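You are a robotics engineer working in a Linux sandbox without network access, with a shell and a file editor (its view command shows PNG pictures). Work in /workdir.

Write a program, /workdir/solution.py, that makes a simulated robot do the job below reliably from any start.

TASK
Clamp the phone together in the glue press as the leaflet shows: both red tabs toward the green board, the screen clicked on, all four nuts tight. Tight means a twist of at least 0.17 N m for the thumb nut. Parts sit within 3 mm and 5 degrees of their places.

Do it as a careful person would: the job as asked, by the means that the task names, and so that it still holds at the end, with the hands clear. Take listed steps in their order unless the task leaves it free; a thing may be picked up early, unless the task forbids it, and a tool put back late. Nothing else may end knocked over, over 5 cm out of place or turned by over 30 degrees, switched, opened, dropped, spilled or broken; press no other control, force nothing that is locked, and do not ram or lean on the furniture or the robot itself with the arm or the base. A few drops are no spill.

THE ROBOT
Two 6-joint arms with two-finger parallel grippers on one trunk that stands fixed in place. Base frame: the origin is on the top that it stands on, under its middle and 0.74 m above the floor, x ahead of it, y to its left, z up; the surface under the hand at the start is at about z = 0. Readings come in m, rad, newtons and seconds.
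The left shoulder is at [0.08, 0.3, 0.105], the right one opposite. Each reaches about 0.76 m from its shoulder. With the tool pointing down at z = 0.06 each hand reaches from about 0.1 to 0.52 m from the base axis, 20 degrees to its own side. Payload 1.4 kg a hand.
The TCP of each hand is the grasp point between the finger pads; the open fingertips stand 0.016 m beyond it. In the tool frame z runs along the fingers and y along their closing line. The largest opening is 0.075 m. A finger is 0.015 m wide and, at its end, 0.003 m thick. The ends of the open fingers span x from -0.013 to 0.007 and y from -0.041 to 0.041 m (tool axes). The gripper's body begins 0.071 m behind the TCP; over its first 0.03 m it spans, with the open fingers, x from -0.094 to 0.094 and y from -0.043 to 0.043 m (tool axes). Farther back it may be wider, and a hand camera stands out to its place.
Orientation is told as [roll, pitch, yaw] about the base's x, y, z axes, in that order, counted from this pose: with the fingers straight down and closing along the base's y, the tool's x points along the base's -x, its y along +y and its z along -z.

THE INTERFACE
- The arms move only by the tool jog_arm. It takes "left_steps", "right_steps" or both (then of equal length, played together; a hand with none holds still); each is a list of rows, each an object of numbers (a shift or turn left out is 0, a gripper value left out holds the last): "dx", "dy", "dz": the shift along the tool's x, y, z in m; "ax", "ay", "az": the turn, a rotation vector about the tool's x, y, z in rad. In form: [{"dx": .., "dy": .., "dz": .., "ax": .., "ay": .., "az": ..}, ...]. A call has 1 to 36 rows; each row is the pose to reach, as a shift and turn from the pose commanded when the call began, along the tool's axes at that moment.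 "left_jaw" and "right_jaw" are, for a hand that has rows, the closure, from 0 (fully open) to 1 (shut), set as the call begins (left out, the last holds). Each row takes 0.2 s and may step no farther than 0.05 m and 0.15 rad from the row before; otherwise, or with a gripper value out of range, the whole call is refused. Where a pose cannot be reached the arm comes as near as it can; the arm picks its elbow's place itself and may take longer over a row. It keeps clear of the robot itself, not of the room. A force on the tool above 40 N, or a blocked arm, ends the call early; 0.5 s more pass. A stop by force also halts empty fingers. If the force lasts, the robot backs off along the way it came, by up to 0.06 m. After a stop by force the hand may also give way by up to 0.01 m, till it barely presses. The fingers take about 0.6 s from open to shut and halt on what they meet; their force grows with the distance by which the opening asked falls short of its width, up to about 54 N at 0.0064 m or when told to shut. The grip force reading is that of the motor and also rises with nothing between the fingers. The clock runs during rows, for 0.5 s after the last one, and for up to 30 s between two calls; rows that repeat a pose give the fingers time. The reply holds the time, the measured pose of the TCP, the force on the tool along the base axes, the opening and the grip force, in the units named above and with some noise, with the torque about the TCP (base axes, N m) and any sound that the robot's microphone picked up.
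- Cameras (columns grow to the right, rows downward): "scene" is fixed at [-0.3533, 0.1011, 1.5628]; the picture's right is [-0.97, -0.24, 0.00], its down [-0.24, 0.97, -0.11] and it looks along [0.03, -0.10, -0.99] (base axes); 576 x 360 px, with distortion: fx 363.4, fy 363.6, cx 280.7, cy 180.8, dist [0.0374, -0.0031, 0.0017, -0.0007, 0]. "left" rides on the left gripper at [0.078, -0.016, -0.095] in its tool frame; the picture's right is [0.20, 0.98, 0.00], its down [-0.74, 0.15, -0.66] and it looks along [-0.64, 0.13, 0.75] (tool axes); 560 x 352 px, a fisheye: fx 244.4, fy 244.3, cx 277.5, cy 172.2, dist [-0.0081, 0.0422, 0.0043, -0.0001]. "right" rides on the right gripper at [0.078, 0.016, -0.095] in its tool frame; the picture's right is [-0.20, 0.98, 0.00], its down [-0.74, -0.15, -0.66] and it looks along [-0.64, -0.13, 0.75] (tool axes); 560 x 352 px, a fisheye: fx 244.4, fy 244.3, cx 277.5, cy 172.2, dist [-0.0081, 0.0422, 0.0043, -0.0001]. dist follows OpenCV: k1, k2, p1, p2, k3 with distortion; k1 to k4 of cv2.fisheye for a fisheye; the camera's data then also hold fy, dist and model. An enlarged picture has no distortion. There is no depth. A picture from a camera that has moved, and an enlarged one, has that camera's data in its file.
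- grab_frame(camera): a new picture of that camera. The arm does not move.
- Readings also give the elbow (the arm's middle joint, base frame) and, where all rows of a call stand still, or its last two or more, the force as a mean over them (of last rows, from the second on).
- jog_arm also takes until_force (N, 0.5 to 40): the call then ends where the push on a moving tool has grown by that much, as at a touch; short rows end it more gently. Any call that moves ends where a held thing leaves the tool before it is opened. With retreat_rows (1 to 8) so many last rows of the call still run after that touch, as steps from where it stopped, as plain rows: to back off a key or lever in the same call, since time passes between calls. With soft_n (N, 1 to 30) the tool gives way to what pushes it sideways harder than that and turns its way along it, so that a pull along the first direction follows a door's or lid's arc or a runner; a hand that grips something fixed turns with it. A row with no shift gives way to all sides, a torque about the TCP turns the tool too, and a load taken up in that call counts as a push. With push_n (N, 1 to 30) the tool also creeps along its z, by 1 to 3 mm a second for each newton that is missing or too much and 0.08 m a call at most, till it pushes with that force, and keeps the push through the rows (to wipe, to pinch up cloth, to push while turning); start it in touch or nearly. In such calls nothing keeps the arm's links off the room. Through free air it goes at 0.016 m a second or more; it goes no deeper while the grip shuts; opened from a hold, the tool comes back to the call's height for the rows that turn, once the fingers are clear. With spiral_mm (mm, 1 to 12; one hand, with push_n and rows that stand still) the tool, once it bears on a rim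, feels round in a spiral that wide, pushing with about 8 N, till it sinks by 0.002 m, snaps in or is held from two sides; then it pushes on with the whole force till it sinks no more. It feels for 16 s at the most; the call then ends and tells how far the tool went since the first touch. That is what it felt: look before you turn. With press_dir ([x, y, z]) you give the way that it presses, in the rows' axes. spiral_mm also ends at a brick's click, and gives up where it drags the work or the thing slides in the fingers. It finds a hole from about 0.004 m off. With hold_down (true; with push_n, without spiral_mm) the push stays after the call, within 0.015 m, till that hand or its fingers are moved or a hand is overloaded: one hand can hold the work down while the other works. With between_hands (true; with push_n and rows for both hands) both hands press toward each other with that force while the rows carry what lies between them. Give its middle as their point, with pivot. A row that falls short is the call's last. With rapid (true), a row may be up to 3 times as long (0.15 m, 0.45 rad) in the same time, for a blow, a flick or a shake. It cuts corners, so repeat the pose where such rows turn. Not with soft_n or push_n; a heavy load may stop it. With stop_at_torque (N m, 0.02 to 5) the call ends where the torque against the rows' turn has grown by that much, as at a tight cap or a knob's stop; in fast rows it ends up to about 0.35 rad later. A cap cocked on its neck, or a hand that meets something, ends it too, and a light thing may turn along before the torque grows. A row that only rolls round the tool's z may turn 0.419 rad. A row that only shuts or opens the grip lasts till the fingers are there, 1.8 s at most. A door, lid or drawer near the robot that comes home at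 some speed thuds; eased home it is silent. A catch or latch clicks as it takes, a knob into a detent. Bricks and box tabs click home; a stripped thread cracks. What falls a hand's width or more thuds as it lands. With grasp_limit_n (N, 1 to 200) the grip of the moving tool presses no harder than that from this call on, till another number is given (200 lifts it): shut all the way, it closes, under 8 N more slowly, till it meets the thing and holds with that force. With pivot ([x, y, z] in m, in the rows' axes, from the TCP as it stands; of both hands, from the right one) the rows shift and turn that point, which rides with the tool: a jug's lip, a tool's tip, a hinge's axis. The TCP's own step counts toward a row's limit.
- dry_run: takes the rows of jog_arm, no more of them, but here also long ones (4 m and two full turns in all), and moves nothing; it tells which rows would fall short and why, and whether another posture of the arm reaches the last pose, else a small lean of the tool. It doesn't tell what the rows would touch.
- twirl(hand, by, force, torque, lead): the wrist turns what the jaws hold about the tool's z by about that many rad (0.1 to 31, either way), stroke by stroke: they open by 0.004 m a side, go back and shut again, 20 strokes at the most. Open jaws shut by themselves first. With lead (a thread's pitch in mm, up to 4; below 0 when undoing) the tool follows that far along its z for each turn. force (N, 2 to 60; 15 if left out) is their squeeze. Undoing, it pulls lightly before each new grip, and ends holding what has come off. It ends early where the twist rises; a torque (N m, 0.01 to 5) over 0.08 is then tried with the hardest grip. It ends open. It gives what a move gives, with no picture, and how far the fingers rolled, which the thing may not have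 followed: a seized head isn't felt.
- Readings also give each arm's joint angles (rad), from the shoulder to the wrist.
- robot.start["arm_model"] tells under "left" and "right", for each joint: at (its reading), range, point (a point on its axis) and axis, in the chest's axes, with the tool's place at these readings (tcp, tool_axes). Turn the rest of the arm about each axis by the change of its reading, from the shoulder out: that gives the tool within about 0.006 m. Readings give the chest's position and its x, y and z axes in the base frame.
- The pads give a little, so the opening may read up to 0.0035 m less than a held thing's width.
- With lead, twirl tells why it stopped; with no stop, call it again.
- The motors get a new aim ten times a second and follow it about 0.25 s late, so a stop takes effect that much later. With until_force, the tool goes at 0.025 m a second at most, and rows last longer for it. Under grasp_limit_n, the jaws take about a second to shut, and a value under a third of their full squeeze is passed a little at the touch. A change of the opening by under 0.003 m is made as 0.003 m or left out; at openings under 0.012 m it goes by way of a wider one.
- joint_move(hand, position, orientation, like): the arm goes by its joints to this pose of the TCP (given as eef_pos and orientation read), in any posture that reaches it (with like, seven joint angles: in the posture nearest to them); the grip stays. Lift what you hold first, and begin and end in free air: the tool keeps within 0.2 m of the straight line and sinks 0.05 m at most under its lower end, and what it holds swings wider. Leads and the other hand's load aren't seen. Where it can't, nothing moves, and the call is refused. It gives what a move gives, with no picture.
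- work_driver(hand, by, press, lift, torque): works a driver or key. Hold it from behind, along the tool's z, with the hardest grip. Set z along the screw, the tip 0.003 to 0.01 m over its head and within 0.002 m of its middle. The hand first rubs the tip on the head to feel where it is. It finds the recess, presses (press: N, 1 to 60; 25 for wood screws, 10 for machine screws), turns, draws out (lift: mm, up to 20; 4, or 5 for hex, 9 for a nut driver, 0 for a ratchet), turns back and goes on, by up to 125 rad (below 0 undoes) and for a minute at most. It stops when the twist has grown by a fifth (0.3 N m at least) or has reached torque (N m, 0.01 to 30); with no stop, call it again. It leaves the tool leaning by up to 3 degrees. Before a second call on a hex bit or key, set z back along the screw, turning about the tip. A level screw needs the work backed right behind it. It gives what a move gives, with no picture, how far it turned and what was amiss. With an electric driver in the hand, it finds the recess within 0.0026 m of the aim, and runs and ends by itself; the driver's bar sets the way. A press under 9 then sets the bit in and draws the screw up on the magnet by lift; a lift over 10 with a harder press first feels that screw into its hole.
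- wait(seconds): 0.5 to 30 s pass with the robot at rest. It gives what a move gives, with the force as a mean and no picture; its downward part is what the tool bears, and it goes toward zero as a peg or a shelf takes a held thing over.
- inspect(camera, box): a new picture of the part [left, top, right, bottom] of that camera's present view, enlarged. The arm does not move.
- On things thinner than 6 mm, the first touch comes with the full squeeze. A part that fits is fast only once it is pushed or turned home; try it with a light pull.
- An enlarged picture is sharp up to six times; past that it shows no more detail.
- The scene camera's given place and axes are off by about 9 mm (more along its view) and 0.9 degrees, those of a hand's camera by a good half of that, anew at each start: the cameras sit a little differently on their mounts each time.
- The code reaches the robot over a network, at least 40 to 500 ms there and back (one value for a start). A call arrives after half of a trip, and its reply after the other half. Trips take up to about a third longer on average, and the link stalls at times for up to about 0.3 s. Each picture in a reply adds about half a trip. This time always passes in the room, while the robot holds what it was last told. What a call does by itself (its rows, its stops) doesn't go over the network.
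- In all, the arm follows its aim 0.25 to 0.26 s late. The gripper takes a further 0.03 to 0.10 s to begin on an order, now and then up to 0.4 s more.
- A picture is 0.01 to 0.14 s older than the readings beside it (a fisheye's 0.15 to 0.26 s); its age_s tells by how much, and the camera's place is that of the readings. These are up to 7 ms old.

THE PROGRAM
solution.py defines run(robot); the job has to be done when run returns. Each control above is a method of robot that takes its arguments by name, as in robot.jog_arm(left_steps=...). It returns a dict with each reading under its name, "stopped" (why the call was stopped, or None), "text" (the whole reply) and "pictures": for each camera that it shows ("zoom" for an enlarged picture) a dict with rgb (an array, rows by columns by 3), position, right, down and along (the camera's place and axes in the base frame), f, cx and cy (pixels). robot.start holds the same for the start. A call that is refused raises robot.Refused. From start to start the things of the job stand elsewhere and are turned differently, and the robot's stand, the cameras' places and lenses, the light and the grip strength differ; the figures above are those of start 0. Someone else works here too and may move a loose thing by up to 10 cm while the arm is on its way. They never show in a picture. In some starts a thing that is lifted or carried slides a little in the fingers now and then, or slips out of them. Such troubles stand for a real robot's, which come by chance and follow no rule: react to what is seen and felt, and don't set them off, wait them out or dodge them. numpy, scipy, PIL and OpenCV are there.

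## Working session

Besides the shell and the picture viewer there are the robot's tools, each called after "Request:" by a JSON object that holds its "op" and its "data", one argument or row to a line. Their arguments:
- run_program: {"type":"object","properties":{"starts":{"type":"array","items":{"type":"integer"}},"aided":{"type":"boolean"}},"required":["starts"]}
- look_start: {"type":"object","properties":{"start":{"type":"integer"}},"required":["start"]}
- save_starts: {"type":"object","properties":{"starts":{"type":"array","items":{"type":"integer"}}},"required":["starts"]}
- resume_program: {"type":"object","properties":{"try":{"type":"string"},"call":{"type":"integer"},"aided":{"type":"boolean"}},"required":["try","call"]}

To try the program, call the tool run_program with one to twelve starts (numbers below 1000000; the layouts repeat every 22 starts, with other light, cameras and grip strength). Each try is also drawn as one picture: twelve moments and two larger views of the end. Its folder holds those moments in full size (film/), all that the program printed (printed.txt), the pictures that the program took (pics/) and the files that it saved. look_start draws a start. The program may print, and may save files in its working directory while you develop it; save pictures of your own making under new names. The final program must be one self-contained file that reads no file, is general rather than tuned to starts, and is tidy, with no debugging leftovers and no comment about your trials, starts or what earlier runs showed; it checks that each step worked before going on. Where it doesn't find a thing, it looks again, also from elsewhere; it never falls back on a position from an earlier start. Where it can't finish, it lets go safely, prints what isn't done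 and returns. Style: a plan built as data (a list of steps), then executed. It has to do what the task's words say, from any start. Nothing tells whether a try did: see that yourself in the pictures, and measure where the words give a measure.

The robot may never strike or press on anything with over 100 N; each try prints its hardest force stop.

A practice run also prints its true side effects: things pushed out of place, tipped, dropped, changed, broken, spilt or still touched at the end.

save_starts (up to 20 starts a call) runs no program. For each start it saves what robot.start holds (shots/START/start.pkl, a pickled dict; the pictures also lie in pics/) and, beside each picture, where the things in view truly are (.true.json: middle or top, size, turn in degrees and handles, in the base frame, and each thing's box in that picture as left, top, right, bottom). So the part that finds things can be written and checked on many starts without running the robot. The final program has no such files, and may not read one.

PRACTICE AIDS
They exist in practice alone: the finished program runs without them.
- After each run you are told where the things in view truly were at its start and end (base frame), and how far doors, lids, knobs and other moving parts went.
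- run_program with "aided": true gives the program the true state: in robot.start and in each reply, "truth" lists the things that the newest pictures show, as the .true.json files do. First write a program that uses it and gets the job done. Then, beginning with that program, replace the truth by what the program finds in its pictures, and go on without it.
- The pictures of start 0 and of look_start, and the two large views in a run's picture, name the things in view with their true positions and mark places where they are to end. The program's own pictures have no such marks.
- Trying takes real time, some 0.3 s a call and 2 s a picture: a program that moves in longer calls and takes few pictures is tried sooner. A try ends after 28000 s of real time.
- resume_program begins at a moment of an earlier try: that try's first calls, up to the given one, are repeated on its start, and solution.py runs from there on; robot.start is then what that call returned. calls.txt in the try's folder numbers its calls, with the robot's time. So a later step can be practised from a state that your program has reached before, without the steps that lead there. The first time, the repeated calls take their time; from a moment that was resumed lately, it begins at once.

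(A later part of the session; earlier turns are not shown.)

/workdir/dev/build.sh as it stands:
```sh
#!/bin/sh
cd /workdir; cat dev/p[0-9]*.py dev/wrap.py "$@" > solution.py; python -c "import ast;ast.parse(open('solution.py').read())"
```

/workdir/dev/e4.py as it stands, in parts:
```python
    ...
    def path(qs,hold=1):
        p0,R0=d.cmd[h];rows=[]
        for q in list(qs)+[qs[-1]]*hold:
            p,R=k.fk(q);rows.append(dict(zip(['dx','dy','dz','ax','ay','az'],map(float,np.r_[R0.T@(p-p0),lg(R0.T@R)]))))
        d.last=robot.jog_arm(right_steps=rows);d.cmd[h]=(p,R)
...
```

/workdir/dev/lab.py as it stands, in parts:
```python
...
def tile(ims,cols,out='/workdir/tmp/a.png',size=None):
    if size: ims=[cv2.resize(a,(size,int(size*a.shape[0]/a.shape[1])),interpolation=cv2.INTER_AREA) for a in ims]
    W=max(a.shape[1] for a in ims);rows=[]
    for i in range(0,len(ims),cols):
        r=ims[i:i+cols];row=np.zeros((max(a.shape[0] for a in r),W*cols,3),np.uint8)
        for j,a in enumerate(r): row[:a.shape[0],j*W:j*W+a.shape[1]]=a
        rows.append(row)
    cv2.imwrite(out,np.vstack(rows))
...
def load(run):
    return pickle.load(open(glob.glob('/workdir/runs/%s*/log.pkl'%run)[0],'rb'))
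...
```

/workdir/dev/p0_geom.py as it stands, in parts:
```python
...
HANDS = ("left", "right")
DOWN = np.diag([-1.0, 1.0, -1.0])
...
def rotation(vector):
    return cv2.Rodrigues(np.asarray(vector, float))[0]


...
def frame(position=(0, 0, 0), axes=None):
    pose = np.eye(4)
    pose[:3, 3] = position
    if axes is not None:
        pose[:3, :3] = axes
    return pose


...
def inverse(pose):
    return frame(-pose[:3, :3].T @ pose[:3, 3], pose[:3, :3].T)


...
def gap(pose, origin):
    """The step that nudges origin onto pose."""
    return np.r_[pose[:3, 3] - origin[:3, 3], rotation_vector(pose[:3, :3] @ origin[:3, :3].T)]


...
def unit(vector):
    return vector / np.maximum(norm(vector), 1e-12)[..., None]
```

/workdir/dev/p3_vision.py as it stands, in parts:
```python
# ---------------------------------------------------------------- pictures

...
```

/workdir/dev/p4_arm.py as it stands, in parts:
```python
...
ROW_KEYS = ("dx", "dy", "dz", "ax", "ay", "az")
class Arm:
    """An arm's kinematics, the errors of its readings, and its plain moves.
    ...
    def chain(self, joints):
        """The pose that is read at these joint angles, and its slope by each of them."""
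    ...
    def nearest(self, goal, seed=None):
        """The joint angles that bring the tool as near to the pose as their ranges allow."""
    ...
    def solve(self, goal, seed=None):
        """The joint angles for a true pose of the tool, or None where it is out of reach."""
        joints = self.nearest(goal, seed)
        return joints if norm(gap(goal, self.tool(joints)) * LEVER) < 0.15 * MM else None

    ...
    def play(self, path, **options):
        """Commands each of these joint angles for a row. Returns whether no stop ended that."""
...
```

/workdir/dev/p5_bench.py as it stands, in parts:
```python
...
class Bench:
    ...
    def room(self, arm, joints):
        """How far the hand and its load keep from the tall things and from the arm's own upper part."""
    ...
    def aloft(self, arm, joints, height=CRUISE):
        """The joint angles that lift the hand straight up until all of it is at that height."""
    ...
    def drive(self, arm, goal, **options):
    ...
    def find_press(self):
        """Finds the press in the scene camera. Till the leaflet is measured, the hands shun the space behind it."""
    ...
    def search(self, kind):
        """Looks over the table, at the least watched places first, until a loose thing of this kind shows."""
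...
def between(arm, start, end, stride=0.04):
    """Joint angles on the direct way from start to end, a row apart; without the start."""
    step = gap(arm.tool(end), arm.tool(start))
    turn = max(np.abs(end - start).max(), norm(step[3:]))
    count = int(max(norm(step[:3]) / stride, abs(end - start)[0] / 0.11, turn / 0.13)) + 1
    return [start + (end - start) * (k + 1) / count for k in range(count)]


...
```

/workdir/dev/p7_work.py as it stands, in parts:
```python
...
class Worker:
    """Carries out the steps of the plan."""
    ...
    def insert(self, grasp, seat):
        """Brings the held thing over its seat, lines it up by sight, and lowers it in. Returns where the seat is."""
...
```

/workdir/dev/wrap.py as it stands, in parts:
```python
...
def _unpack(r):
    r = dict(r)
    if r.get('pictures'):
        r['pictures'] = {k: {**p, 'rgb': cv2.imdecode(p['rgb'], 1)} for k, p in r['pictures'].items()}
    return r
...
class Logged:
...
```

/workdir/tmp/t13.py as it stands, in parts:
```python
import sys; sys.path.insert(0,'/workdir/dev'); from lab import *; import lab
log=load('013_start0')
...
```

```bash
cd /workdir; head -75 runs/014*/printed.txt | cut -c1-200
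```

```text
[#429 t=1061 r=0] ===== [ 0.036  -0.0471]
[#433 t=1067 r=22]   press 0.91 291 [-0.11  0.33  0.14 -0.11  0.16  0.12] f 514
[#433 t=1067 r=22]   nut 0.94 102 [-0.16 -0.2   0.05  0.01 -0.    0.  ] z 54.0
[#436 t=1078 r=59]   stroke 3.36 of 3.4 0.0224 [ 0.28 -0.56 -0.67] [ 0.79 -0.29 -0.52] [3.5, 1.3, -0.1] [-0.01, 0.13, 0.04]
[#440 t=1093 r=99]   stroke 3.36 of 6.7 0.0228 [-0.54  0.4   2.04] [ 0.51 -0.29  0.82] [1.8, -0.4, 4.3] [0.01, -0.02, 0.03]
[#444 t=1108 r=143]   stroke 3.36 of 10.1 0.0228 [-0.45 -0.28  0.01] [ 1.1  -0.55 -0.12] [1.9, 0.5, 0.8] [0.01, 0.04, 0.04]
[#448 t=1124 r=184]   stroke 3.36 of 13.4 0.0224 [-0.63  0.09  0.2 ] [ 1.03 -1.   -0.21] [-1.0, -1.1, 0.2] [0.05, -0.08, 0.06]
[#452 t=1139 r=224]   stroke 3.35 of 16.8 0.0228 [ 0.24 -0.61  0.92] [ 0.69 -0.27  0.12] [1.4, 0.5, 2.3] [0.07, -0.1, 0.03]
[#456 t=1150 r=249]   stroke 1.19 of 18.0 0.0224 [-1.41  0.62  0.18] [0.55 1.36 0.15] [-1.2, -2.8, -0.1] [0.04, 0.09, 0.08]
[#458 t=1153 r=254] (np.float64(17.97804649516898), False)
[#458 t=1153 r=254] ===== [0.036  0.0471]
[#462 t=1158 r=261]   press 0.81 81 [ 0.61 -0.74 -0.42 -0.07 -0.13 -0.04] f 657
[#462 t=1158 r=261]   nut 0.94 101 [ 0.47 -0.35  1.08  0.06  0.01 -0.  ] z 55.0
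#465 jog_arm stopped in row 24 (right hand): the torque grew by the amount asked; the commanded pose is now the measured one stopped in row 24 (right hand): the torque grew by the amount asked; the co
[#465 t=1170 r=322]   STOP stopped in row 24 (right hand): the torque grew by the amount asked; the commanded pose is now the measured one [-2.8, 0.8, -0.7] [-0.08, 0.0, -0.14]
#466 joint_move None heard: pop
[#466 t=1171 r=327]   stroke 2.91 of 2.9 0.0224 [-0.38 -0.03 -0.44] [-0.35  0.6  -0.31] [1.7, 0.3, -0.2] [-0.09, 0.09, 0.1]
[#468 t=1174 r=336] (np.float64(2.9143409900080055), True)
[#468 t=1174 r=336] ===== [-0.036  -0.0471]
[#472 t=1182 r=358]   press 0.95 268 [-0.16  0.64  0.17  0.03  0.02  0.07] f 472
[#472 t=1182 r=358]   nut 0.98 106 [-0.03 -0.18  0.08  0.   -0.   -0.  ] z 54.3
[#475 t=1192 r=394]   stroke 3.36 of 3.4 0.0224 [ 0.12 -0.68 -0.25] [ 0.84 -0.64 -0.46] [1.4, -0.1, -0.2] [0.15, -0.11, 0.06]
[#479 t=1209 r=446]   stroke 3.35 of 6.7 0.0228 [ 0.22 -0.88  0.31] [ 0.57 -0.12 -0.04] [-1.7, -2.6, -0.5] [0.12, -0.04, 0.04]
[#483 t=1224 r=492]   stroke 3.35 of 10.1 0.0228 [-0.51 -0.61  0.23] [ 0.92 -0.84  0.04] [1.7, 0.7, 0.6] [0.1, -0.07, 0.04]
[#487 t=1239 r=526]   stroke 3.36 of 13.4 0.0224 [ 0.   -0.71  1.33] [ 0.18 -0.14  0.58] [1.9, 1.0, 2.5] [0.03, 0.01, 0.06]
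[#491 t=1254 r=554]   stroke 3.35 of 16.8 0.0228 [-1.04 -0.03 -0.48] [ 1.04 -0.7  -0.88] [0.9, -1.4, -0.1] [0.09, -0.04, 0.05]
[#495 t=1266 r=583]   stroke 1.20 of 18.0 0.0224 [-0.83 -0.23 -0.16] [ 0.17 -0.1  -0.23] [-0.2, -3.3, 0.9] [0.0, 0.11, 0.07]
[#497 t=1269 r=586] (np.float64(17.981720283293352), False)
[#501 t=1274 r=596]   press 0.87 279 [ 0.02  0.15  0.19 -0.08  0.19 -0.02] f 490
[#501 t=1274 r=596]   nut 0.94 102 [-0.16 -0.33  0.33  0.02 -0.01 -0.  ] z 51.5
[#502 t=1277 r=598]   free [-0.01, 0.07, -0.02]
[#504 t=1280 r=613]   k 0.12 gone 0.115 [0.06, -0.07, 0.02] [-0.2, -1.8, -7.3] 0.0228 31.1 None
[#505 t=1282 r=619]   k 0.24 gone 0.222 [0.03, -0.08, 0.11] [-2.8, -1.9, -2.6] 0.0224 29.6 None
[#506 t=1283 r=625]   k 0.36 gone 0.330 [0.09, -0.05, 0.27] [-0.9, -2.4, -3.3] 0.0224 30.0 None
[#507 t=1284 r=631]   k 0.48 gone 0.442 [0.1, -0.08, 0.14] [-3.3, -0.9, 0.0] 0.0228 32.3 None
[#508 t=1285 r=639]   k 0.60 gone 0.578 [0.09, -0.16, -0.11] [-1.5, -1.5, 0.5] 0.0231 33.7 None
#509 jog_arm None heard: snap
[#509 t=1286 r=644]   k 0.72 gone 0.693 [-0.05, 0.12, 0.13] [-1.2, -0.7, -2.8] 0.0228 32.7 snap
#510 jog_arm None heard: pop
[#510 t=1288 r=649]   k 0.84 gone 0.821 [0.05, -0.01, 0.08] [0.0, -1.6, -4.0] 0.0224 30.7 pop
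[#511 t=1289 r=656]   k 0.96 gone 0.930 [-0.04, -0.02, 0.23] [0.7, -0.4, -1.3] 0.0224 30.0 None
[#512 t=1290 r=663]   k 1.08 gone 1.039 [0.02, -0.1, 0.31] [-0.9, -2.5, -4.0] 0.0224 30.9 None
[#513 t=1291 r=669]   k 1.20 gone 1.164 [0.02, 0.01, 0.27] [-0.7, -0.8, -0.6] 0.0228 32.1 None
[#514 t=1292 r=676]   k 1.32 gone 1.291 [0.05, -0.07, 0.19] [-1.5, -2.0, -1.0] 0.0228 33.1 None
[#515 t=1294 r=681]   k 1.44 gone 1.425 [0.02, -0.06, 0.07] [-1.4, -2.0, -1.1] 0.0228 31.5 None
[#516 t=1295 r=686]   k 1.56 gone 1.547 [0.01, -0.06, 0.07] [-1.7, -1.9, -2.2] 0.0224 31.1 None
#517 jog_arm None heard: snap
[#517 t=1296 r=692]   k 1.68 gone 1.648 [-0.01, -0.08, 0.24] [0.9, -0.3, 0.4] 0.0224 29.5 snap
#518 jog_arm None heard: pop
[#518 t=1297 r=698]   k 1.80 gone 1.754 [0.04, 0.0, 0.32] [-1.5, -2.0, -2.1] 0.0224 31.2 pop
[#519 t=1298 r=703]   k 1.92 gone 1.885 [-0.01, -0.06, 0.3] [-0.4, 1.2, -1.7] 0.0228 33.1 None
[#520 t=1299 r=709]   k 2.04 gone 2.009 [-0.02, -0.08, 0.16] [0.9, 0.8, 1.9] 0.0228 33.2 None
[#521 t=1300 r=714]   k 2.16 gone 2.139 [0.02, -0.02, 0.11] [1.3, 1.0, 2.4] 0.0228 32.3 None
[#522 t=1302 r=721]   k 2.28 gone 2.258 [0.11, -0.03, 0.07] [2.3, 0.3, 2.2] 0.0224 30.5 None
[#523 t=1303 r=727]   k 2.40 gone 2.365 [0.1, 0.0, 0.2] [2.6, 0.7, 1.5] 0.0224 30.3 None
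[#524 t=1304 r=733]   k 2.52 gone 2.482 [-0.04, -0.08, 0.3] [0.6, 0.5, 0.0] 0.0224 31.0 None
[#525 t=1305 r=738]   k 2.64 gone 2.611 [0.1, -0.04, 0.15] [2.4, 0.1, 2.1] 0.0228 32.4 None
[#526 t=1306 r=743]   k 2.76 gone 2.736 [0.18, -0.05, 0.06] [1.5, 0.9, 1.0] 0.0228 33.6 None
#527 jog_arm None heard: snap
[#527 t=1308 r=748]   k 2.88 gone 2.859 [0.0, -0.01, 0.09] [1.7, 0.6, 1.3] 0.0228 31.5 snap
#528 jog_arm None heard: pop
[#528 t=1309 r=754]   k 3.00 gone 2.972 [0.01, 0.0, 0.14] [2.5, 0.9, 1.8] 0.0224 30.2 pop
[#529 t=1310 r=756]   open [0.02, 0.0, 0.02]
[#532 t=1312 r=762]   press 0.94 129 [ 0.75 -0.43  0.01  0.19  0.64  0.05] f 713
[#532 t=1312 r=762]   nut 0.87 94 [-0.68  0.17 -0.18 -0.02 -0.06 -0.  ] z 51.3
[#536 t=1320 r=779]   press 0.74 85 [ 0.38 -0.58 -0.4  -0.15 -0.28  0.13] f 665
[#536 t=1320 r=779]   nut 0.92 99 [ 0.44 -0.26 -0.38  0.05  0.02 -0.  ] z 54.1
[#537 t=1323 r=783]   free [0.03, 0.03, 0.03]
[#539 t=1326 r=795]   k 0.12 gone 0.095 [-0.07, 0.11, 0.19] [-0.8, -3.2, 0.5] 0.0228 26.4 None
[#540 t=1327 r=802]   k 0.24 gone 0.214 [-0.04, 0.04, 0.15] [-2.5, -1.2, -2.7] 0.0228 27.4 None
[#541 t=1328 r=808]   k 0.36 gone 0.339 [-0.01, 0.05, 0.13] [-1.2, -1.5, 0.3] 0.0231 27.9 None
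[#542 t=1330 r=814]   k 0.48 gone 0.464 [-0.07, 0.12, 0.05] [-1.8, -1.5, -0.5] 0.0228 26.9 None
[#543 t=1331 r=822]   k 0.60 gone 0.590 [0.05, -0.09, 0.1] [-1.7, -1.8, 0.1] 0.0224 31.9 None
[#544 t=1332 r=826]   k 0.72 gone 0.691 [0.08, -0.02, 0.22] [-2.7, -2.8, -1.7] 0.0224 32.1 None
[#545 t=1334 r=831]   k 0.84 gone 0.808 [-0.01, 0.1, 0.23] [-1.9, -1.2, 0.2] 0.0224 32.6 None
```

View /workdir/runs/014_start0/film.png

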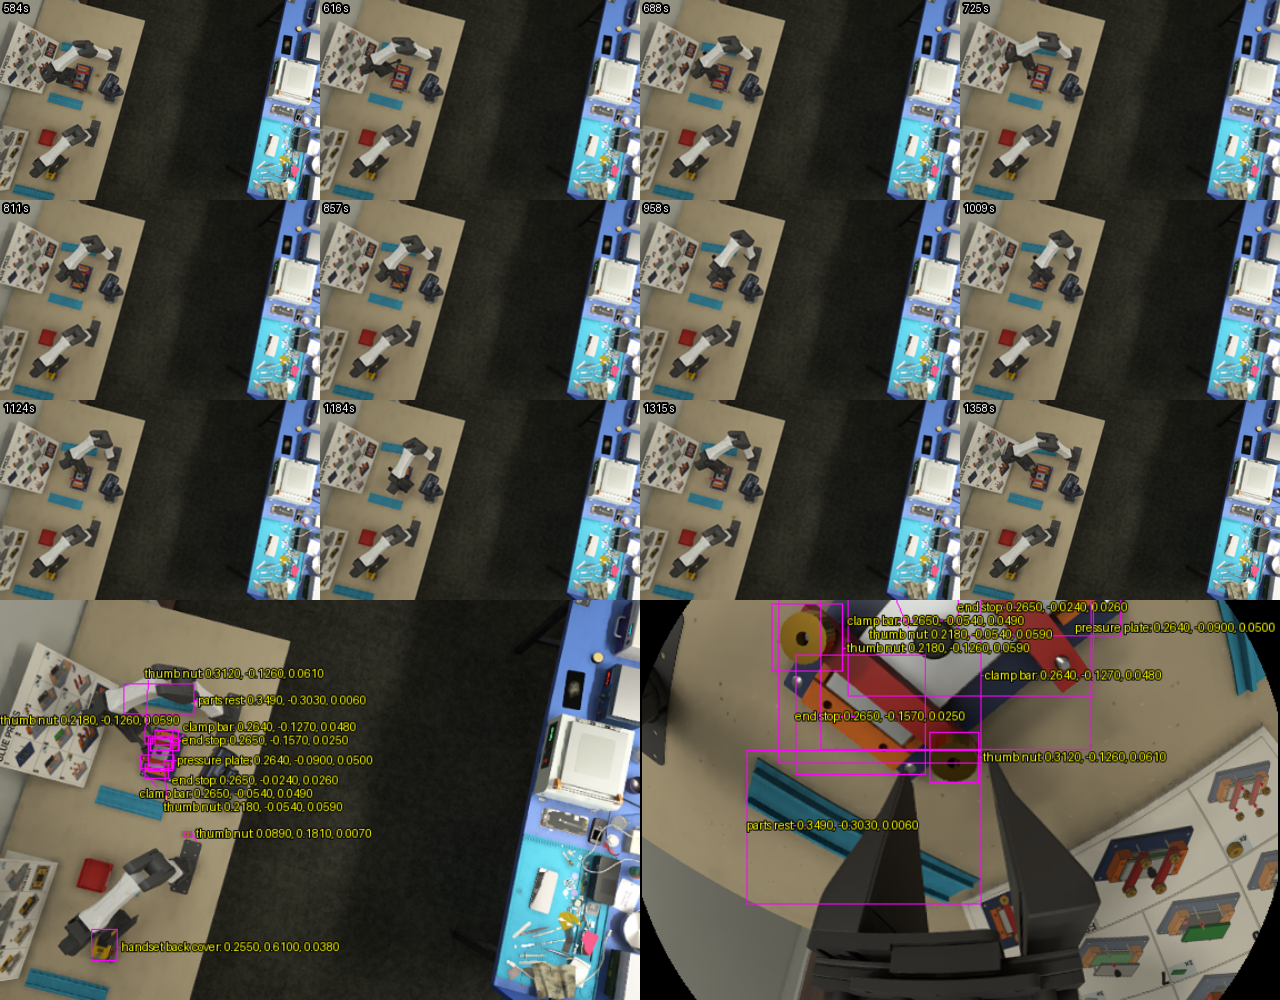

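```bash
cd /workdir; cat > tmp/t14.py <<'EOF'
import sys; sys.path.insert(0,'/workdir/dev'); from lab import *; import lab
log=load(sys.argv[1]); ims=[]
for n in map(int,sys.argv[2:]):
    r=lab._unpack(log[n][2]); p=list(r['pictures'].values())[0]; im=(255*(p['rgb'][:,:,::-1]/255)**.7).astype(np.uint8).copy(); cv2.putText(im,str(n),(5,20),0,.7,(0,255,255),2); ims.append(im)
tile(ims,2 if len(ims)<5 else 3,size=700 if len(ims)<5 else 520)
EOF
python tmp/t14.py 014 433 501 532 567
```

```text
(no output)
```

View /workdir/tmp/a.png

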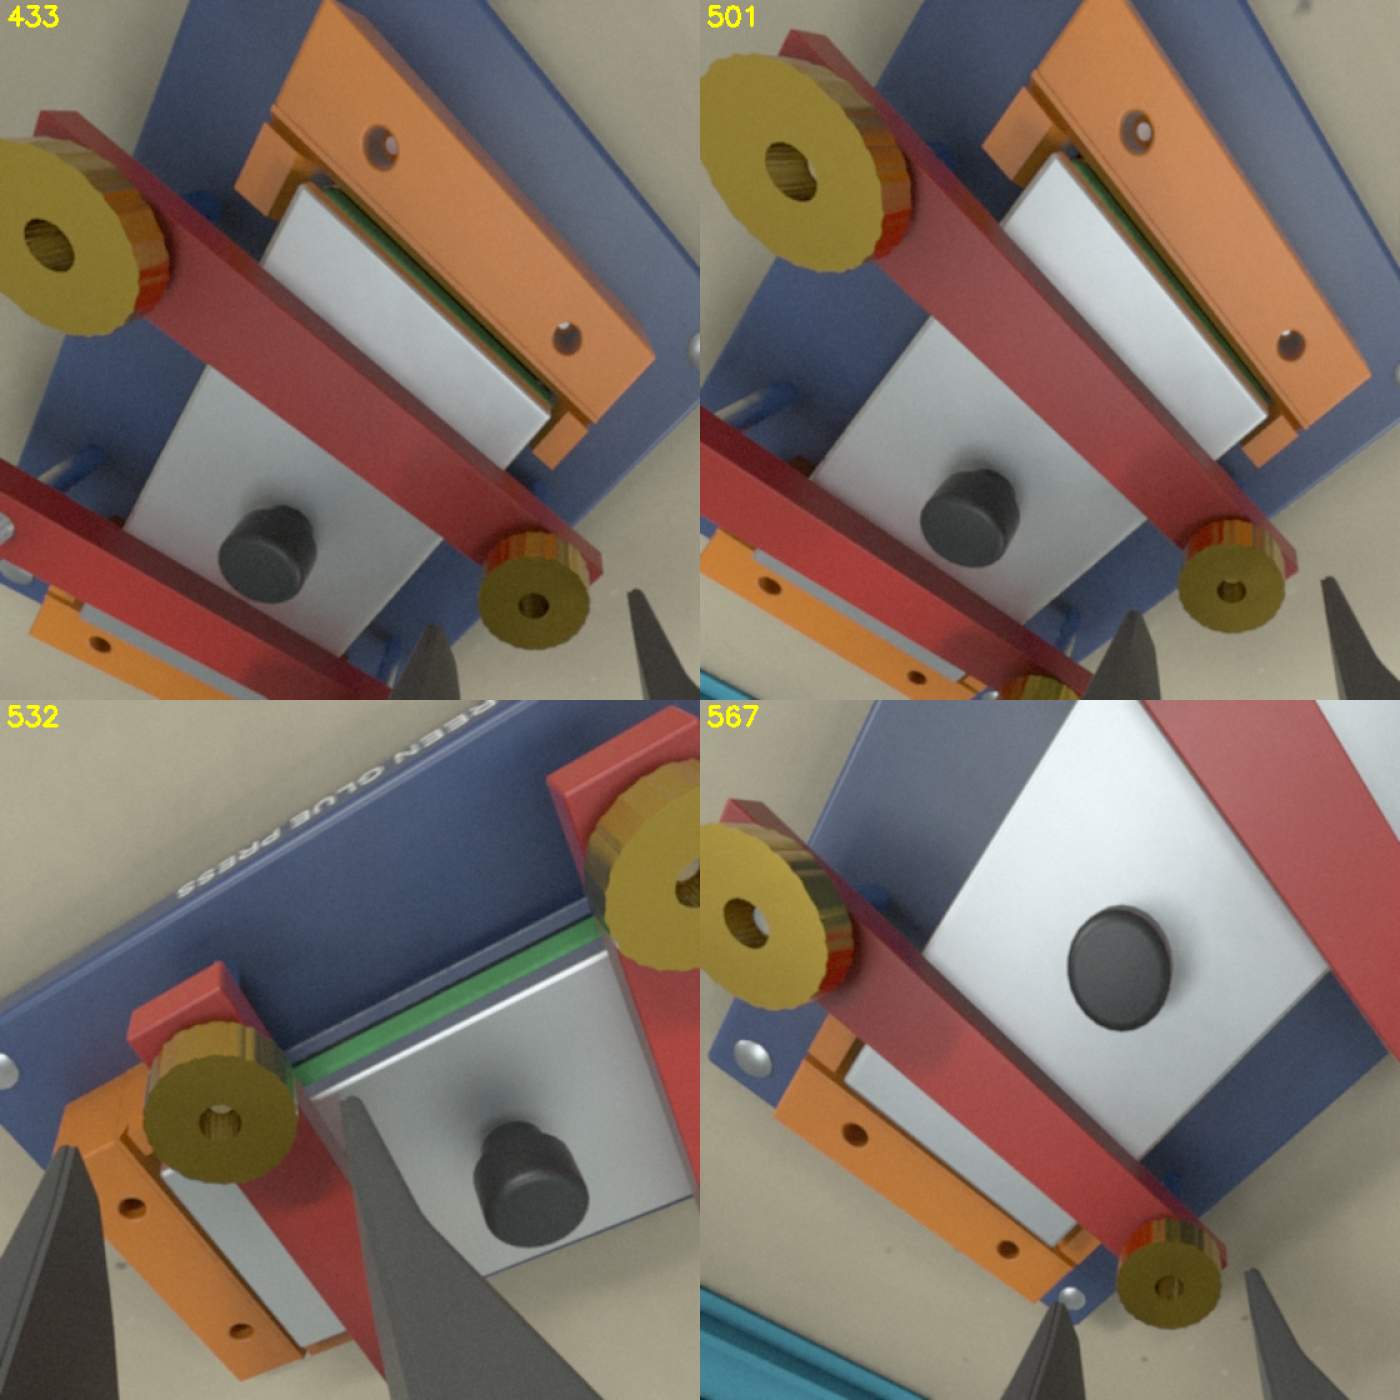

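```bash
cd /workdir; for d in runs/008* runs/010* runs/014*; do echo $d $(tail -1 $d/printed.txt | cut -c1-40) $(stat -c '%y' $d/solution.py | cut -c12-19) $(stat -c '%y' $d/printed.txt| cut -c12-19) $(stat -c '%y' $d/log.pkl | cut -c12-19) $(stat -c '%y' $d/pics/$(ls $d/pics | head -1) | cut -c12-19); done; ls runs/014*/film runs/014*/pics | head -40; ps aux | head -20; df -h /workdir
```

```text
runs/008_start12 [#57 t=136 r=132] end 14:56:37 14:58:52 14:58:52 00:00:00
runs/008_start19 [#10 t=16 r=20] end 14:56:39 14:57:01 14:57:01 00:00:00
runs/008_start7 [#3 t=9 r=8] end 14:56:38 14:56:48 14:56:48 00:00:00
runs/008_start9 [#57 t=141 r=131] end 14:56:38 14:58:52 14:58:52 00:00:00
runs/010_start0 [#145 t=380 r=640] end 15:23:48 15:34:31 15:34:31 00:00:00
runs/010_start12 [#145 t=396 r=637] end 15:23:48 15:34:27 15:34:27 00:00:00
runs/014_start0 [#567 t=1358 r=905] end 16:29:37 17:00:34 17:00:34 00:00:00
runs/014_start0/film:
00_584s.png
01_616s.png
02_688s.png
03_725s.png
04_811s.png
05_857s.png
06_958s.png
07_1009s.png
08_1124s.png
09_1184s.png
10_1315s.png
11_1358s.png

runs/014_start0/pics:
486_right.json
486_right.png
487_zoom.json
487_zoom.png
516_right.json
516_right.png
517_zoom.json
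517_zoom.png
526_right.json
526_right.png
527_zoom.json
527_zoom.png
557_right.json
557_right.png
558_zoom.json
558_zoom.png
588_right.json
588_right.png
589_zoom.json
589_zoom.png
593_right.json
593_right.png
594_zoom.json
594_zoom.png
624_right.json
USER       PID %CPU %MEM    VSZ   RSS TTY      STAT START   TIME COMMAND
root         1  0.3  0.3  65624 13380 ?        S<Ll 13:57   0:38 /process_api --firecracker-init --addr 0.0.0.0:2024 --max-ws-buffer-size 32768 --block-local-connections --log-vsock-port 5002 --control-vsock-port 5001 --listen-vsock-port 2024 --tcp-readiness-only --auth-required
root         2  0.0  0.0      0     0 ?        S    13:57   0:00 [kthreadd]
root         3  0.0  0.0      0     0 ?        S    13:57   0:00 [pool_workqueue_release]
root         4  0.0  0.0      0     0 ?        I<   13:57   0:00 [kworker/R-rcu_gp]
root         5  0.0  0.0      0     0 ?        I<   13:57   0:00 [kworker/R-sync_wq]
root         6  0.0  0.0      0     0 ?        I<   13:57   0:00 [kworker/R-kvfree_rcu_reclaim]
root         7  0.0  0.0      0     0 ?        I<   13:57   0:00 [kworker/R-slub_flushwq]
root         8  0.0  0.0      0     0 ?        I<   13:57   0:00 [kworker/R-netns]
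root        10  0.0  0.0      0     0 ?        I<   13:57   0:00 [kworker/0:0H-kblockd]
root        13  0.0  0.0      0     0 ?        I<   13:57   0:00 [kworker/R-mm_percpu_wq]
root        14  0.0  0.0      0     0 ?        S    13:57   0:00 [ksoftirqd/0]
root        15  0.0  0.0      0     0 ?        I    13:57   0:00 [rcu_preempt]
root        16  0.0  0.0      0     0 ?        S    13:57   0:00 [rcu_exp_par_gp_kthread_worker/0]
root        17  0.0  0.0      0     0 ?        S    13:57   0:00 [rcu_exp_gp_kthread_worker]
root        18  0.0  0.0      0     0 ?        S    13:57   0:00 [migration/0]
root        19  0.0  0.0      0     0 ?        I<   13:57   0:00 [kworker/R-vmap_drain]
root        20  0.0  0.0      0     0 ?        I<   13:57   0:00 [kworker/R-vmap_drain_helpers]
root        21  0.0  0.0      0     0 ?        S    13:57   0:00 [cpuhp/0]
root        22  0.0  0.0      0     0 ?        S    13:57   0:00 [cpuhp/1]
Filesystem      Size  Used Avail Use% Mounted on
/dev/vda        252G  2.3G   79G   3% /
```

```bash
cd /workdir; cat > dev/e12.py <<'EOF'
def job(robot):
    w = Worker(robot); b = w.bench; b.find_press(); L, R = b.arms
    q = np.array([1.0 * L.axes[0, 2], -0.2, 1.9, 1.35, np.pi / 2, 0])
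    b.drive(L, b.aloft(L, L.joints, 0.09))
    L.play(between(L, L.joints, q) + [q] * 3); L.parked = True
    rng = np.random.default_rng(1); data = []
    b.drive(R, R.nearest(frame((0.28, -0.05, 0.12), rotation((0, 0, 0.8)) @ DOWN)))
    while len(data) < 420:
        mode = len(data) % 3
        a = rng.uniform(-np.pi, np.pi)
        p = [np.array([0.06, 0.3]) + rng.uniform(0.08, 0.2) * np.array([np.cos(a), np.sin(a)]),
             np.array([0.06, -0.3]) + rng.uniform(0.07, 0.2) * np.array([np.cos(a), np.sin(a)]),
             np.array([-0.03, 0.0]) + rng.uniform(0.06, 0.2) * np.array([np.cos(a), np.sin(a)])][mode]
        if p[0] < -0.03: continue
        T = frame((*p, 0.0195), rotation((0, 0, rng.uniform(-np.pi, np.pi))) @ rotation((rng.normal() * 0.08, rng.uniform(-0.6, 0.6), 0)) @ DOWN)
        g = R.solve(T)
        if g is None or not -0.035 < b.room(R, g) < 0.05: continue
        # come from a place farther out
        out = unit(np.r_[p - [(0.06, 0.3), (0.06, -0.3), (-0.03, 0)][mode], 0])
        if mode != 1: out = unit(out + unit(np.array([0.28, -0.05, 0]) - T[:3, 3]))
        qs = [g]
        for k in range(1, 13): qs.insert(0, R.nearest(frame(out * 0.008 * k) @ T, qs[0]))
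        path = [R.joints + (qs[0] - R.joints) * (k + 1) / 10 for k in range(10)] + qs[1:]
        steps = [gap(inverse(R.command) @ R.chain(j)[0], np.eye(4)) for j in path]
        try: r = robot.dry_run(right_steps=[dict(zip(ROW_KEYS, map(float, s))) for s in steps])
        except robot.Refused as e: print('refused', e); data.append(None); continue
        data.append((mode, path, r['text']))
        if len(data) < 8: print(r)
    _pk.dump((data, L.joints), open('probes.pkl', 'wb'))
def run(robot):
    global ROBOT
    ROBOT = Logged(robot); job(robot)
EOF
dev/build.sh dev/e12.py
```

```text
(no output)
```

Request:
{"op": "run_program", "data": {
  "starts": [0]
}}

```text
start 0: the program ran to its end; ended at 46 s after 423 calls; force stops 0; side effects: none; picture: runs/015_start0/film.png
truly, at the start (base frame, m): end stop middle [0.433, -0.056, 0.013], turned 12.0 degrees; end stop middle [0.349, -0.11, 0.013], turned 180.0 degrees; open phone body middle [0.238, 0.121, 0.015], turned -91.0 degrees; slim battery middle [0.11, -0.015, 0.002], turned 87.0 degrees; press pad middle [0.247, -0.312, 0.016], turned -85.0 degrees; pressure plate middle [0.347, -0.294, 0.025], turned 83.0 degrees; clamp bar middle [0.411, -0.298, 0.017], turned 5.0 degrees; clamp bar middle [0.461, -0.293, 0.017], turned 5.0 degrees; replacement screen middle [0.334, 0.12, 0.013], turned -91.0 degrees; thumb nut middle [0.179, 0.006, 0.007], turned -65.0 degrees; thumb nut middle [0.089, 0.181, 0.007], turned 2.0 degrees; thumb nut middle [0.239, 0.024, 0.007], turned 79.0 degrees; thumb nut middle [0.151, -0.137, 0.007], turned 92.0 degrees; parts rest middle [0.349, -0.303, 0.006], turned -85.0 degrees; scrap tray middle [0.37, 0.41, 0.012], turned -90.0 degrees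; parts rest middle [0.331, 0.12, 0.006], turned -91.0 degrees
truly, at the end (base frame, m): end stop middle [0.433, -0.056, 0.013], turned 12.0 degrees; end stop middle [0.349, -0.11, 0.013], turned 180.0 degrees; open phone body middle [0.238, 0.121, 0.015], turned -91.0 degrees; slim battery middle [0.11, -0.015, 0.002], turned 87.0 degrees; press pad middle [0.247, -0.312, 0.016], turned -85.0 degrees; pressure plate middle [0.347, -0.294, 0.025], turned 83.0 degrees; clamp bar middle [0.411, -0.298, 0.017], turned 5.0 degrees; clamp bar middle [0.461, -0.293, 0.017], turned 5.0 degrees; replacement screen middle [0.334, 0.12, 0.013], turned -91.0 degrees; thumb nut middle [0.179, 0.006, 0.007], turned -65.0 degrees; thumb nut middle [0.089, 0.181, 0.007], turned 2.0 degrees; thumb nut middle [0.239, 0.024, 0.007], turned 79.0 degrees; thumb nut middle [0.151, -0.137, 0.007], turned 92.0 degrees; cracked lcd middle [0.24, 0.42, 0.015], turned -90.0 degrees; cover thumb screw middle [0.255, 0.557, 0.044], turned -90.0 degrees; parts rest middle [0.24, 0.42, 0.006], turned -90.0 degrees
opped': None, 'text': "right hand would fall short: row 20, 21, 22 (row 20: the arm would meet the robot's body; short by 0.008 m and 0.0 rad; no clear posture reaches the last pose from here; it does with the tool turned by [0.419, 0.297, 0.105] rad about the base axes)", 'right hand would fall short': "row 20, 21, 22 (row 20: the arm would meet the robot's body; short by 0.008 m and 0.0 rad; no clear posture reaches the last pose from here; it does with the tool turned by [0.419, 0.297, 0.105] rad about the base axes)", 'pictures': {}}
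{'stopped': None, 'text': "right hand would fall short: row 5, 6, 7, 8, 9, 10, 11, 12, 13, 14, 15, 16, 17, 18, 19, 20, 21, 22 (row 5: the arm would meet the robot's body; short by 0.033 m and 0.175 rad; another posture of the arm reaches the last pose)", 'right hand would fall short': "row 5, 6, 7, 8, 9, 10, 11, 12, 13, 14, 15, 16, 17, 18, 19, 20, 21, 22 (row 5: the arm would meet the robot's body; short by 0.033 m and 0.175 rad; another posture of the arm reaches the last pose)", 'pictures': {}}
{'stopped': None, 'text': "right hand would fall short: row 20, 21, 22 (row 20: the arm would meet the robot's body; short by 0.01 m and 0.0 rad; no clear posture reaches the last pose from here)", 'right hand would fall short': "row 20, 21, 22 (row 20: the arm would meet the robot's body; short by 0.01 m and 0.0 rad; no clear posture reaches the last pose from here)", 'pictures': {}}
{'stopped': None, 'text': "right hand would fall short: row 20, 21, 22 (row 20: the arm would meet the robot's body; short by 0.006 m and 0.0 rad; no clear posture reaches the last pose from here)", 'right hand would fall short': "row 20, 21, 22 (row 20: the arm would meet the robot's body; short by 0.006 m and 0.0 rad; no clear posture reaches the last pose from here)", 'pictures': {}}
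{'stopped': None, 'text': 'every row is in reach', 'every row is in reach': '', 'pictures': {}}
{'stopped': None, 'text': 'every row is in reach', 'every row is in reach': '', 'pictures': {}}
{'stopped': None, 'text': "right hand would fall short: row 8, 9, 10, 11, 12, 13, 14, 15, 16, 17, 18, 19, 20, 21, 22 (row 8: the arm would meet the robot's body; short by 0.015 m and 0.035 rad; no clear posture reaches the last pose from here)", 'right hand would fall short': "row 8, 9, 10, 11, 12, 13, 14, 15, 16, 17, 18, 19, 20, 21, 22 (row 8: the arm would meet the robot's body; short by 0.015 m and 0.035 rad; no clear posture reaches the last pose from here)", 'pictures': {}}
```

```bash
cd /workdir; cat > tmp/t15.py <<'EOF'
import sys,re; sys.path.insert(0,'/workdir/dev'); from lab import *; import lab
data,Lq=pickle.load(open('/workdir/runs/015_start0/probes.pkl','rb'))
log=load('013_start0')
class R: start=lab._unpack(log[0][2])
L,Rr=[Arm(R,h) for h in HANDS]
print(Rr.points, Rr.axes, Rr.home, Lq)
from collections import Counter
C=Counter(); rows=[]
for d in data:
    if d is None: continue
    mode,path,text=d
    m=re.search(r'\(row (\d+): ([^;]*); short by ([\d.]+) m and ([\d.]+) rad',text)
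    if not m: C[mode,text[:40]]+=1; rows+= [(mode,q,0,0) for q in path[9:]]; continue
    k=int(m[1])-1; C[mode,m[2],k<10]+=1
    rows+=[(mode,q,0,0) for q in path[min(9,max(k-2,0)):k]]
    if 'body' in m[2]: rows.append((mode,path[k],1,float(m[3])))
for k in sorted(C,key=str): print(k,C[k])
pickle.dump((rows,Lq),open('/workdir/tmp/probe_rows.pkl','wb'))
for mode in range(3):
    print('mode',mode)
    for md,q,bad,s in [r for r in rows if r[0]==mode and r[2]][:25]:
        T=Rr.chain(q)[0]; print((T[:3,3]*1e3).round(),'z',T[:3,2].round(2),'x',T[:3,0].round(2),q.round(2),s)
EOF
python tmp/t15.py
```

```text
[[ 0.06   -0.3     0.0643]
 [ 0.08   -0.2999  0.1052]
 [ 0.1908 -0.2995  0.3449]
 [ 0.4416 -0.2985  0.3715]
 [ 0.4815 -0.2983  0.2978]
 [ 0.4423 -0.2982  0.2622]] [[ 0.      0.      1.    ]
 [-0.004   1.      0.    ]
 [-0.004   1.      0.    ]
 [-0.004   1.      0.    ]
 [-1.     -0.004  -0.0063]
 [ 0.0063  0.0091 -0.9999]] [0.004  0.433  1.2722 1.4303 1.5617 0.0103] [-1.0004 -0.2045  1.8979  1.3609  1.5775  0.0076]
(0, "the arm would meet the robot's body", False) 36
(0, "the arm would meet the robot's body", True) 53
(0, 'every row is in reach') 50
(0, 'the arm would meet the other arm', False) 1
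(1, "the arm would meet the robot's body", False) 52
(1, "the arm would meet the robot's body", True) 24
(1, 'every row is in reach') 47
(1, 'joint 6 at its end (1 is at the shoulder)', True) 17
(2, "the arm would meet the robot's body", False) 53
(2, "the arm would meet the robot's body", True) 38
(2, 'every row is in reach') 45
(2, 'the arm would meet the other arm', True) 4
mode 0
[ 93. 150.  19.] z [ 0.06  0.26 -0.96] x [-0.15 -0.95 -0.26] [1.5  0.67 1.34 0.86 1.61 0.08] 0.008
[119. 205.  19.] z [-0.31  0.37 -0.88] x [ 0.63 -0.61 -0.48] [ 1.4   0.77  1.2   0.83  1.19 -0.89] 0.006
[141.  67.  32.] z [ 0.4   0.12 -0.91] x [-0.74 -0.54 -0.4 ] [1.44 0.38 1.74 0.83 1.96 0.81] 0.015
[138. 139.  19.] z [ 0.05  0.01 -1.  ] x [-0.1  -0.99 -0.02] [ 1.42  0.93  0.89  1.3   1.62 -0.05] 0.008
[118.  93.  16.] z [ 0.25  0.09 -0.96] x [0.84 0.47 0.27] [ 1.63  0.41  1.85  0.8   1.83 -2.02] 0.018
[121.  22.  45.] z [ 0.12  0.   -0.99] x [ 0.95 -0.3   0.11] [ 1.57  0.29  1.84  1.01  1.69 -1.27] 0.025
[96. 99. 16.] z [ 0.19 -0.03 -0.98] x [0.96 0.21 0.18] [ 1.67  0.57  1.58  1.05  1.75 -1.68] 0.027
[106. 171.  19.] z [-0.15  0.04 -0.99] x [-0.99 -0.06  0.15] [1.33 0.92 0.96 1.27 1.41 1.27] 0.006
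[72. 40. 26.] z [ 0.06  0.07 -1.  ] x [-0.68 -0.72 -0.09] [1.48 0.38 1.75 0.93 1.62 0.66] 0.026
[ 66. 156.  19.] z [-0.23  0.15 -0.96] x [-0.89  0.37  0.27] [1.37 0.63 1.49 0.92 1.31 1.79] 0.008
[ 94. 130.  19.] z [ 0.48 -0.11 -0.87] x [-0.86  0.16 -0.49] [1.59 0.75 1.21 1.31 2.07 1.82] 0.005
[ 32. 127.  19.] z [-0.27 -0.04 -0.96] x [-0.95 -0.16  0.27] [1.44 0.78 1.25 1.2  1.31 1.26] 0.006
[86. 37. 16.] z [-0.35  0.27 -0.9 ] x [ 0.75 -0.48 -0.44] [ 1.41  0.2   2.05  0.66  1.17 -1.11] 0.017
[ 71. 174.  19.] z [-0.29  0.27 -0.92] x [-0.77  0.5   0.39] [1.34 0.6  1.6  0.73 1.22 1.97] 0.008
[83. 42. 37.] z [ 0.06 -0.08 -0.99] x [ 0.92 -0.38  0.09] [ 1.64  0.46  1.63  1.14  1.62 -1.1 ] 0.027
[75. 63. 36.] z [ 0.03  0.08 -1.  ] x [-0.68 -0.73 -0.08] [1.47 0.45 1.62 0.99 1.6  0.65] 0.023
[92. 62. 35.] z [ 0.16  0.03 -0.99] x [ 0.98 -0.13  0.15] [ 1.67  0.41  1.73  0.99  1.73 -1.34] 0.039
[ 90. 131.  18.] z [-0.03  0.11 -0.99] x [-0.69 -0.72 -0.06] [1.43 0.72 1.27 1.05 1.53 0.61] 0.004
[75. 73. 26.] z [-0.2   0.1  -0.98] x [ 0.88 -0.41 -0.22] [ 1.55  0.41  1.7   0.92  1.37 -1.14] 0.004
[59. 37. 34.] z [-0.22 -0.04 -0.98] x [-0.91 -0.35  0.22] [1.37 0.45 1.69 1.09 1.37 0.99] 0.006
[127.  64.  42.] z [ 0.37  0.1  -0.92] x [-0.66 -0.68 -0.34] [1.48 0.41 1.66 0.93 1.94 0.69] 0.013
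[113.  42.  35.] z [ 0.21  0.12 -0.97] x [-0.71 -0.66 -0.24] [1.43 0.32 1.8  0.87 1.76 0.67] 0.008
[131. 149.  19.] z [ 0.42  0.11 -0.9 ] x [0.83 0.37 0.43] [ 1.65  0.63  1.56  0.86  2.01 -1.91] 0.008
[126.  19.  15.] z [ 0.29  0.06 -0.95] x [-0.73 -0.63 -0.27] [1.43 0.31 1.9  0.82 1.86 0.72] 0.016
[  4. 108.  16.] z [-0.41  0.22 -0.89] x [ 0.79 -0.4  -0.46] [ 1.63  0.44  1.73  0.7   1.17 -0.98] 0.027
mode 1
[ 58. -16.  66.] z [ 0.08 -0.1  -0.99] x [ 0.4  -0.91  0.13] [ 1.67  0.33  1.71  1.22  1.64 -0.31] 0.033
[ 149. -267.   20.] z [-0.44 -0.21 -0.88] x [-0.83 -0.29  0.48] [0.38 0.13 2.36 1.15 1.6  0.04] 0.008
[ 202. -326.   20.] z [-0.13  0.03 -0.99] x [-0.97 -0.22  0.12] [-0.1  -0.11  2.39  0.99  1.55 -0.32] 0.004
[ 56. -13.  66.] z [-0.02 -0.13 -0.99] x [-0.03 -0.99  0.13] [1.57 0.37 1.66 1.25 1.55 0.03] 0.027
[  -4. -462.   19.] z [-0.13 -0.14 -0.98] x [-0.1   0.99 -0.12] [-1.77 -0.3   2.5   0.78  1.67 -0.3 ] 0.007
[  75. -183.   20.] z [ 0.08 -0.1  -0.99] x [-0.29 -0.95  0.07] [ 1.49 -0.25  2.5   0.99  1.66  0.22] 0.011
[  19. -150.   20.] z [-0.37 -0.24 -0.9 ] x [-0.81 -0.39  0.44] [1.31 0.06 2.38 1.05 1.28 0.79] 0.008
[ 134. -430.   20.] z [-0.22 -0.41 -0.89] x [ 0.49  0.74 -0.46] [-0.82 -0.59  2.66  0.9   2.02  1.28] 0.01
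[  90. -396.   19.] z [-0.08  0.49 -0.87] x [-0.4   0.78  0.48] [-1.29  0.15  2.34  1.16  1.52 -0.17] 0.007
[ 172. -332.   19.] z [-0.02  0.02 -1.  ] x [-0.91 -0.42  0.01] [-0.11 -0.38  2.56  0.98  1.55 -0.54] 0.011
[  45. -151.   20.] z [-0.21 -0.09 -0.97] x [-0.78 -0.59  0.22] [ 1.29 -0.13  2.44  0.97  1.39  0.64] 0.006
[ 184. -224.   20.] z [-0.    0.01 -1.  ] x [-0.92 -0.38 -0.  ] [ 0.5  -0.24  2.46  0.91  1.56  0.11] 0.007
[ 165. -242.   19.] z [-0.05 -0.15 -0.99] x [-0.52  0.85 -0.1 ] [ 0.32 -0.42  2.57  1.08  1.7   1.36] 0.004
[ 177. -314.   20.] z [-0.03 -0.33 -0.94] x [ 0.24 -0.92  0.31] [ 0.63 -0.34  2.65  1.06  1.82 -1.15] 0.01
[  17. -436.   20.] z [-0.25  0.35 -0.9 ] x [-0.62  0.66  0.42] [-1.46  0.11  2.33  1.09  1.78 -0.58] 0.005
[ 47. -33.  68.] z [ 0.02 -0.11 -0.99] x [-0.11 -0.99  0.1 ] [1.61 0.27 1.77 1.21 1.59 0.15] 0.036
[ 45. -22.  66.] z [-0.05 -0.14 -0.99] x [ 0.15 -0.98  0.13] [ 1.61  0.34  1.69  1.25  1.51 -0.12] 0.037
[ 167. -267.   20.] z [-0.22 -0.43 -0.88] x [-0.59 -0.66  0.47] [ 0.67  0.12  2.36  1.12  1.77 -0.16] 0.01
[ 174. -225.   20.] z [-0.21  0.07 -0.97] x [ 0.81 -0.55 -0.22] [ 0.65 -0.41  2.56  1.12  1.38 -1.91] 0.003
[101. -47.  49.] z [ 0.22 -0.22 -0.95] x [ 0.32 -0.9   0.28] [ 1.6   0.35  1.82  1.21  1.79 -0.3 ] 0.018
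[ 100. -450.   20.] z [-0.42 -0.14 -0.9 ] x [-0.78 -0.44  0.44] [-0.64 -0.09  2.53  0.98  1.94 -1.08] 0.004
[ 191. -335.   20.] z [-0.15 -0.03 -0.99] x [-0.96 -0.25  0.15] [-0.1  -0.13  2.42  1.    1.61 -0.35] 0.011
[ 161. -242.   20.] z [-0.04 -0.16 -0.99] x [-0.64  0.76 -0.1 ] [ 0.36 -0.4   2.57  1.08  1.71  1.24] 0.007
[ 240. -267.   20.] z [ 0.2   0.09 -0.98] x [-0.91 -0.35 -0.22] [ 0.18 -0.31  2.5   0.74  1.52 -0.18] 0.009
[136. -53.  47.] z [ 0.22 -0.29 -0.93] x [ 0.45 -0.82  0.36] [ 1.51  0.39  1.8   1.24  1.81 -0.53] 0.004
mode 2
[ 85. -58.  19.] z [-0.01  0.09 -1.  ] x [-0.16 -0.98 -0.08] [1.45 0.07 2.18 0.81 1.55 0.03] 0.01
[ 84. -42.  19.] z [ 0.03  0.18 -0.98] x [-0.45 -0.88 -0.17] [1.43 0.03 2.22 0.71 1.57 0.32] 0.01
[ 103. -141.   15.] z [ 0.13 -0.07 -0.99] x [ 0.98 -0.16  0.14] [ 1.69 -0.23  2.52  0.94  1.69 -1.29] 0.003
[ 118. -210.   61.] z [-0.33  0.18 -0.93] x [ 0.53 -0.77 -0.34] [ 0.8  -0.53  2.46  1.32  1.2  -1.42] 0.016
[ 151. -188.   62.] z [ 0.4   0.06 -0.91] x [ 0.89 -0.26  0.38] [ 1.7  -0.62  2.63  1.13  1.99 -1.19] 0.006
[168.   5.  17.] z [ 0.37 -0.31 -0.87] x [ 0.65 -0.58  0.49] [ 1.53  0.64  1.6   1.23  1.96 -0.83] 0.005
[ 58. -81.  19.] z [-0.05 -0.04 -1.  ] x [-0.78 -0.62  0.07] [1.41 0.05 2.22 0.91 1.52 0.74] 0.007
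[66. 36. 19.] z [-0.2  -0.02 -0.98] x [-0.95  0.24  0.19] [1.33 0.36 1.87 0.98 1.38 1.57] 0.004
[ 66. -86.  18.] z [-0.32 -0.46 -0.83] x [-0.5  -0.66  0.56] [1.32 0.55 1.84 1.32 1.37 0.34] 0.008
[ 30. -41.  19.] z [-0.52  0.12 -0.85] x [-0.75  0.41  0.52] [1.19 0.11 2.37 0.76 1.02 1.62] 0.006
[ 62. 171.  14.] z [-0.48  0.1  -0.87] x [ 0.79 -0.37 -0.48] [ 1.47  0.84  1.07  1.16  1.06 -1.25] 0.04
[ 123. -184.   33.] z [-0.38  0.12 -0.92] x [ 0.82 -0.41 -0.39] [ 0.91 -0.42  2.51  1.19  1.19 -1.81] 0.018
[135.  -5.  19.] z [ 0.08  0.03 -1.  ] x [ 0.93 -0.35  0.06] [ 1.5   0.21  2.04  0.85  1.65 -1.28] 0.006
[ 167. -180.   64.] z [ 0.39  0.2  -0.9 ] x [-0.72 -0.54 -0.43] [ 0.98 -0.69  2.53  0.9   1.78  0.31] 0.006
[  75. -151.   15.] z [-0.37  0.36 -0.86] x [ 0.67 -0.54 -0.52] [ 1.17 -0.63  2.71  0.86  1.07 -1.23] 0.03
[ 62. 118.  15.] z [ 0.05  0.   -1.  ] x [ 0.87 -0.5   0.04] [ 1.67  0.72  1.29  1.13  1.62 -0.95] 0.022
[ 190. -155.   14.] z [ 0.51 -0.01 -0.86] x [ 0.86 -0.05  0.51] [ 1.53 -0.28  2.73  0.68  2.11 -1.57] 0.013
[ 113. -169.   15.] z [ 0.08  0.08 -0.99] x [-1.    0.   -0.08] [ 0.96 -0.48  2.62  0.89  1.59  0.96] 0.003
[ 120. -126.   36.] z [ 0.13  0.37 -0.92] x [-0.4  -0.83 -0.39] [ 1.22 -0.54  2.58  0.69  1.57  0.09] 0.018
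[ 77. 159.  16.] z [-0.54 -0.07 -0.84] x [-0.83  0.21  0.52] [1.27 1.08 0.84 1.5  1.05 1.39] 0.009
[  76. -197.   15.] z [-0.09 -0.08 -0.99] x [-0.45 -0.89  0.11] [ 1.25 -0.29  2.55  0.99  1.51  0.15] 0.026
[ 34. -79.  19.] z [ 0.1  -0.04 -0.99] x [-0.95  0.29 -0.11] [ 1.58 -0.13  2.36  0.95  1.68  1.88] 0.006
[ 71. -67.  18.] z [ 0.25  0.13 -0.96] x [-0.93 -0.23 -0.27] [ 1.52 -0.15  2.39  0.75  1.81  1.25] 0.004
[87. 21. 18.] z [-0.02 -0.01 -1.  ] x [-0.78 -0.63  0.02] [1.39 0.4  1.78 0.98 1.55 0.7 ] 0.009
[119. 146.  15.] z [ 0.   -0.07 -1.  ] x [ 0.96  0.3  -0.02] [ 1.53  0.75  1.23  1.23  1.58 -1.91] 0.015
```

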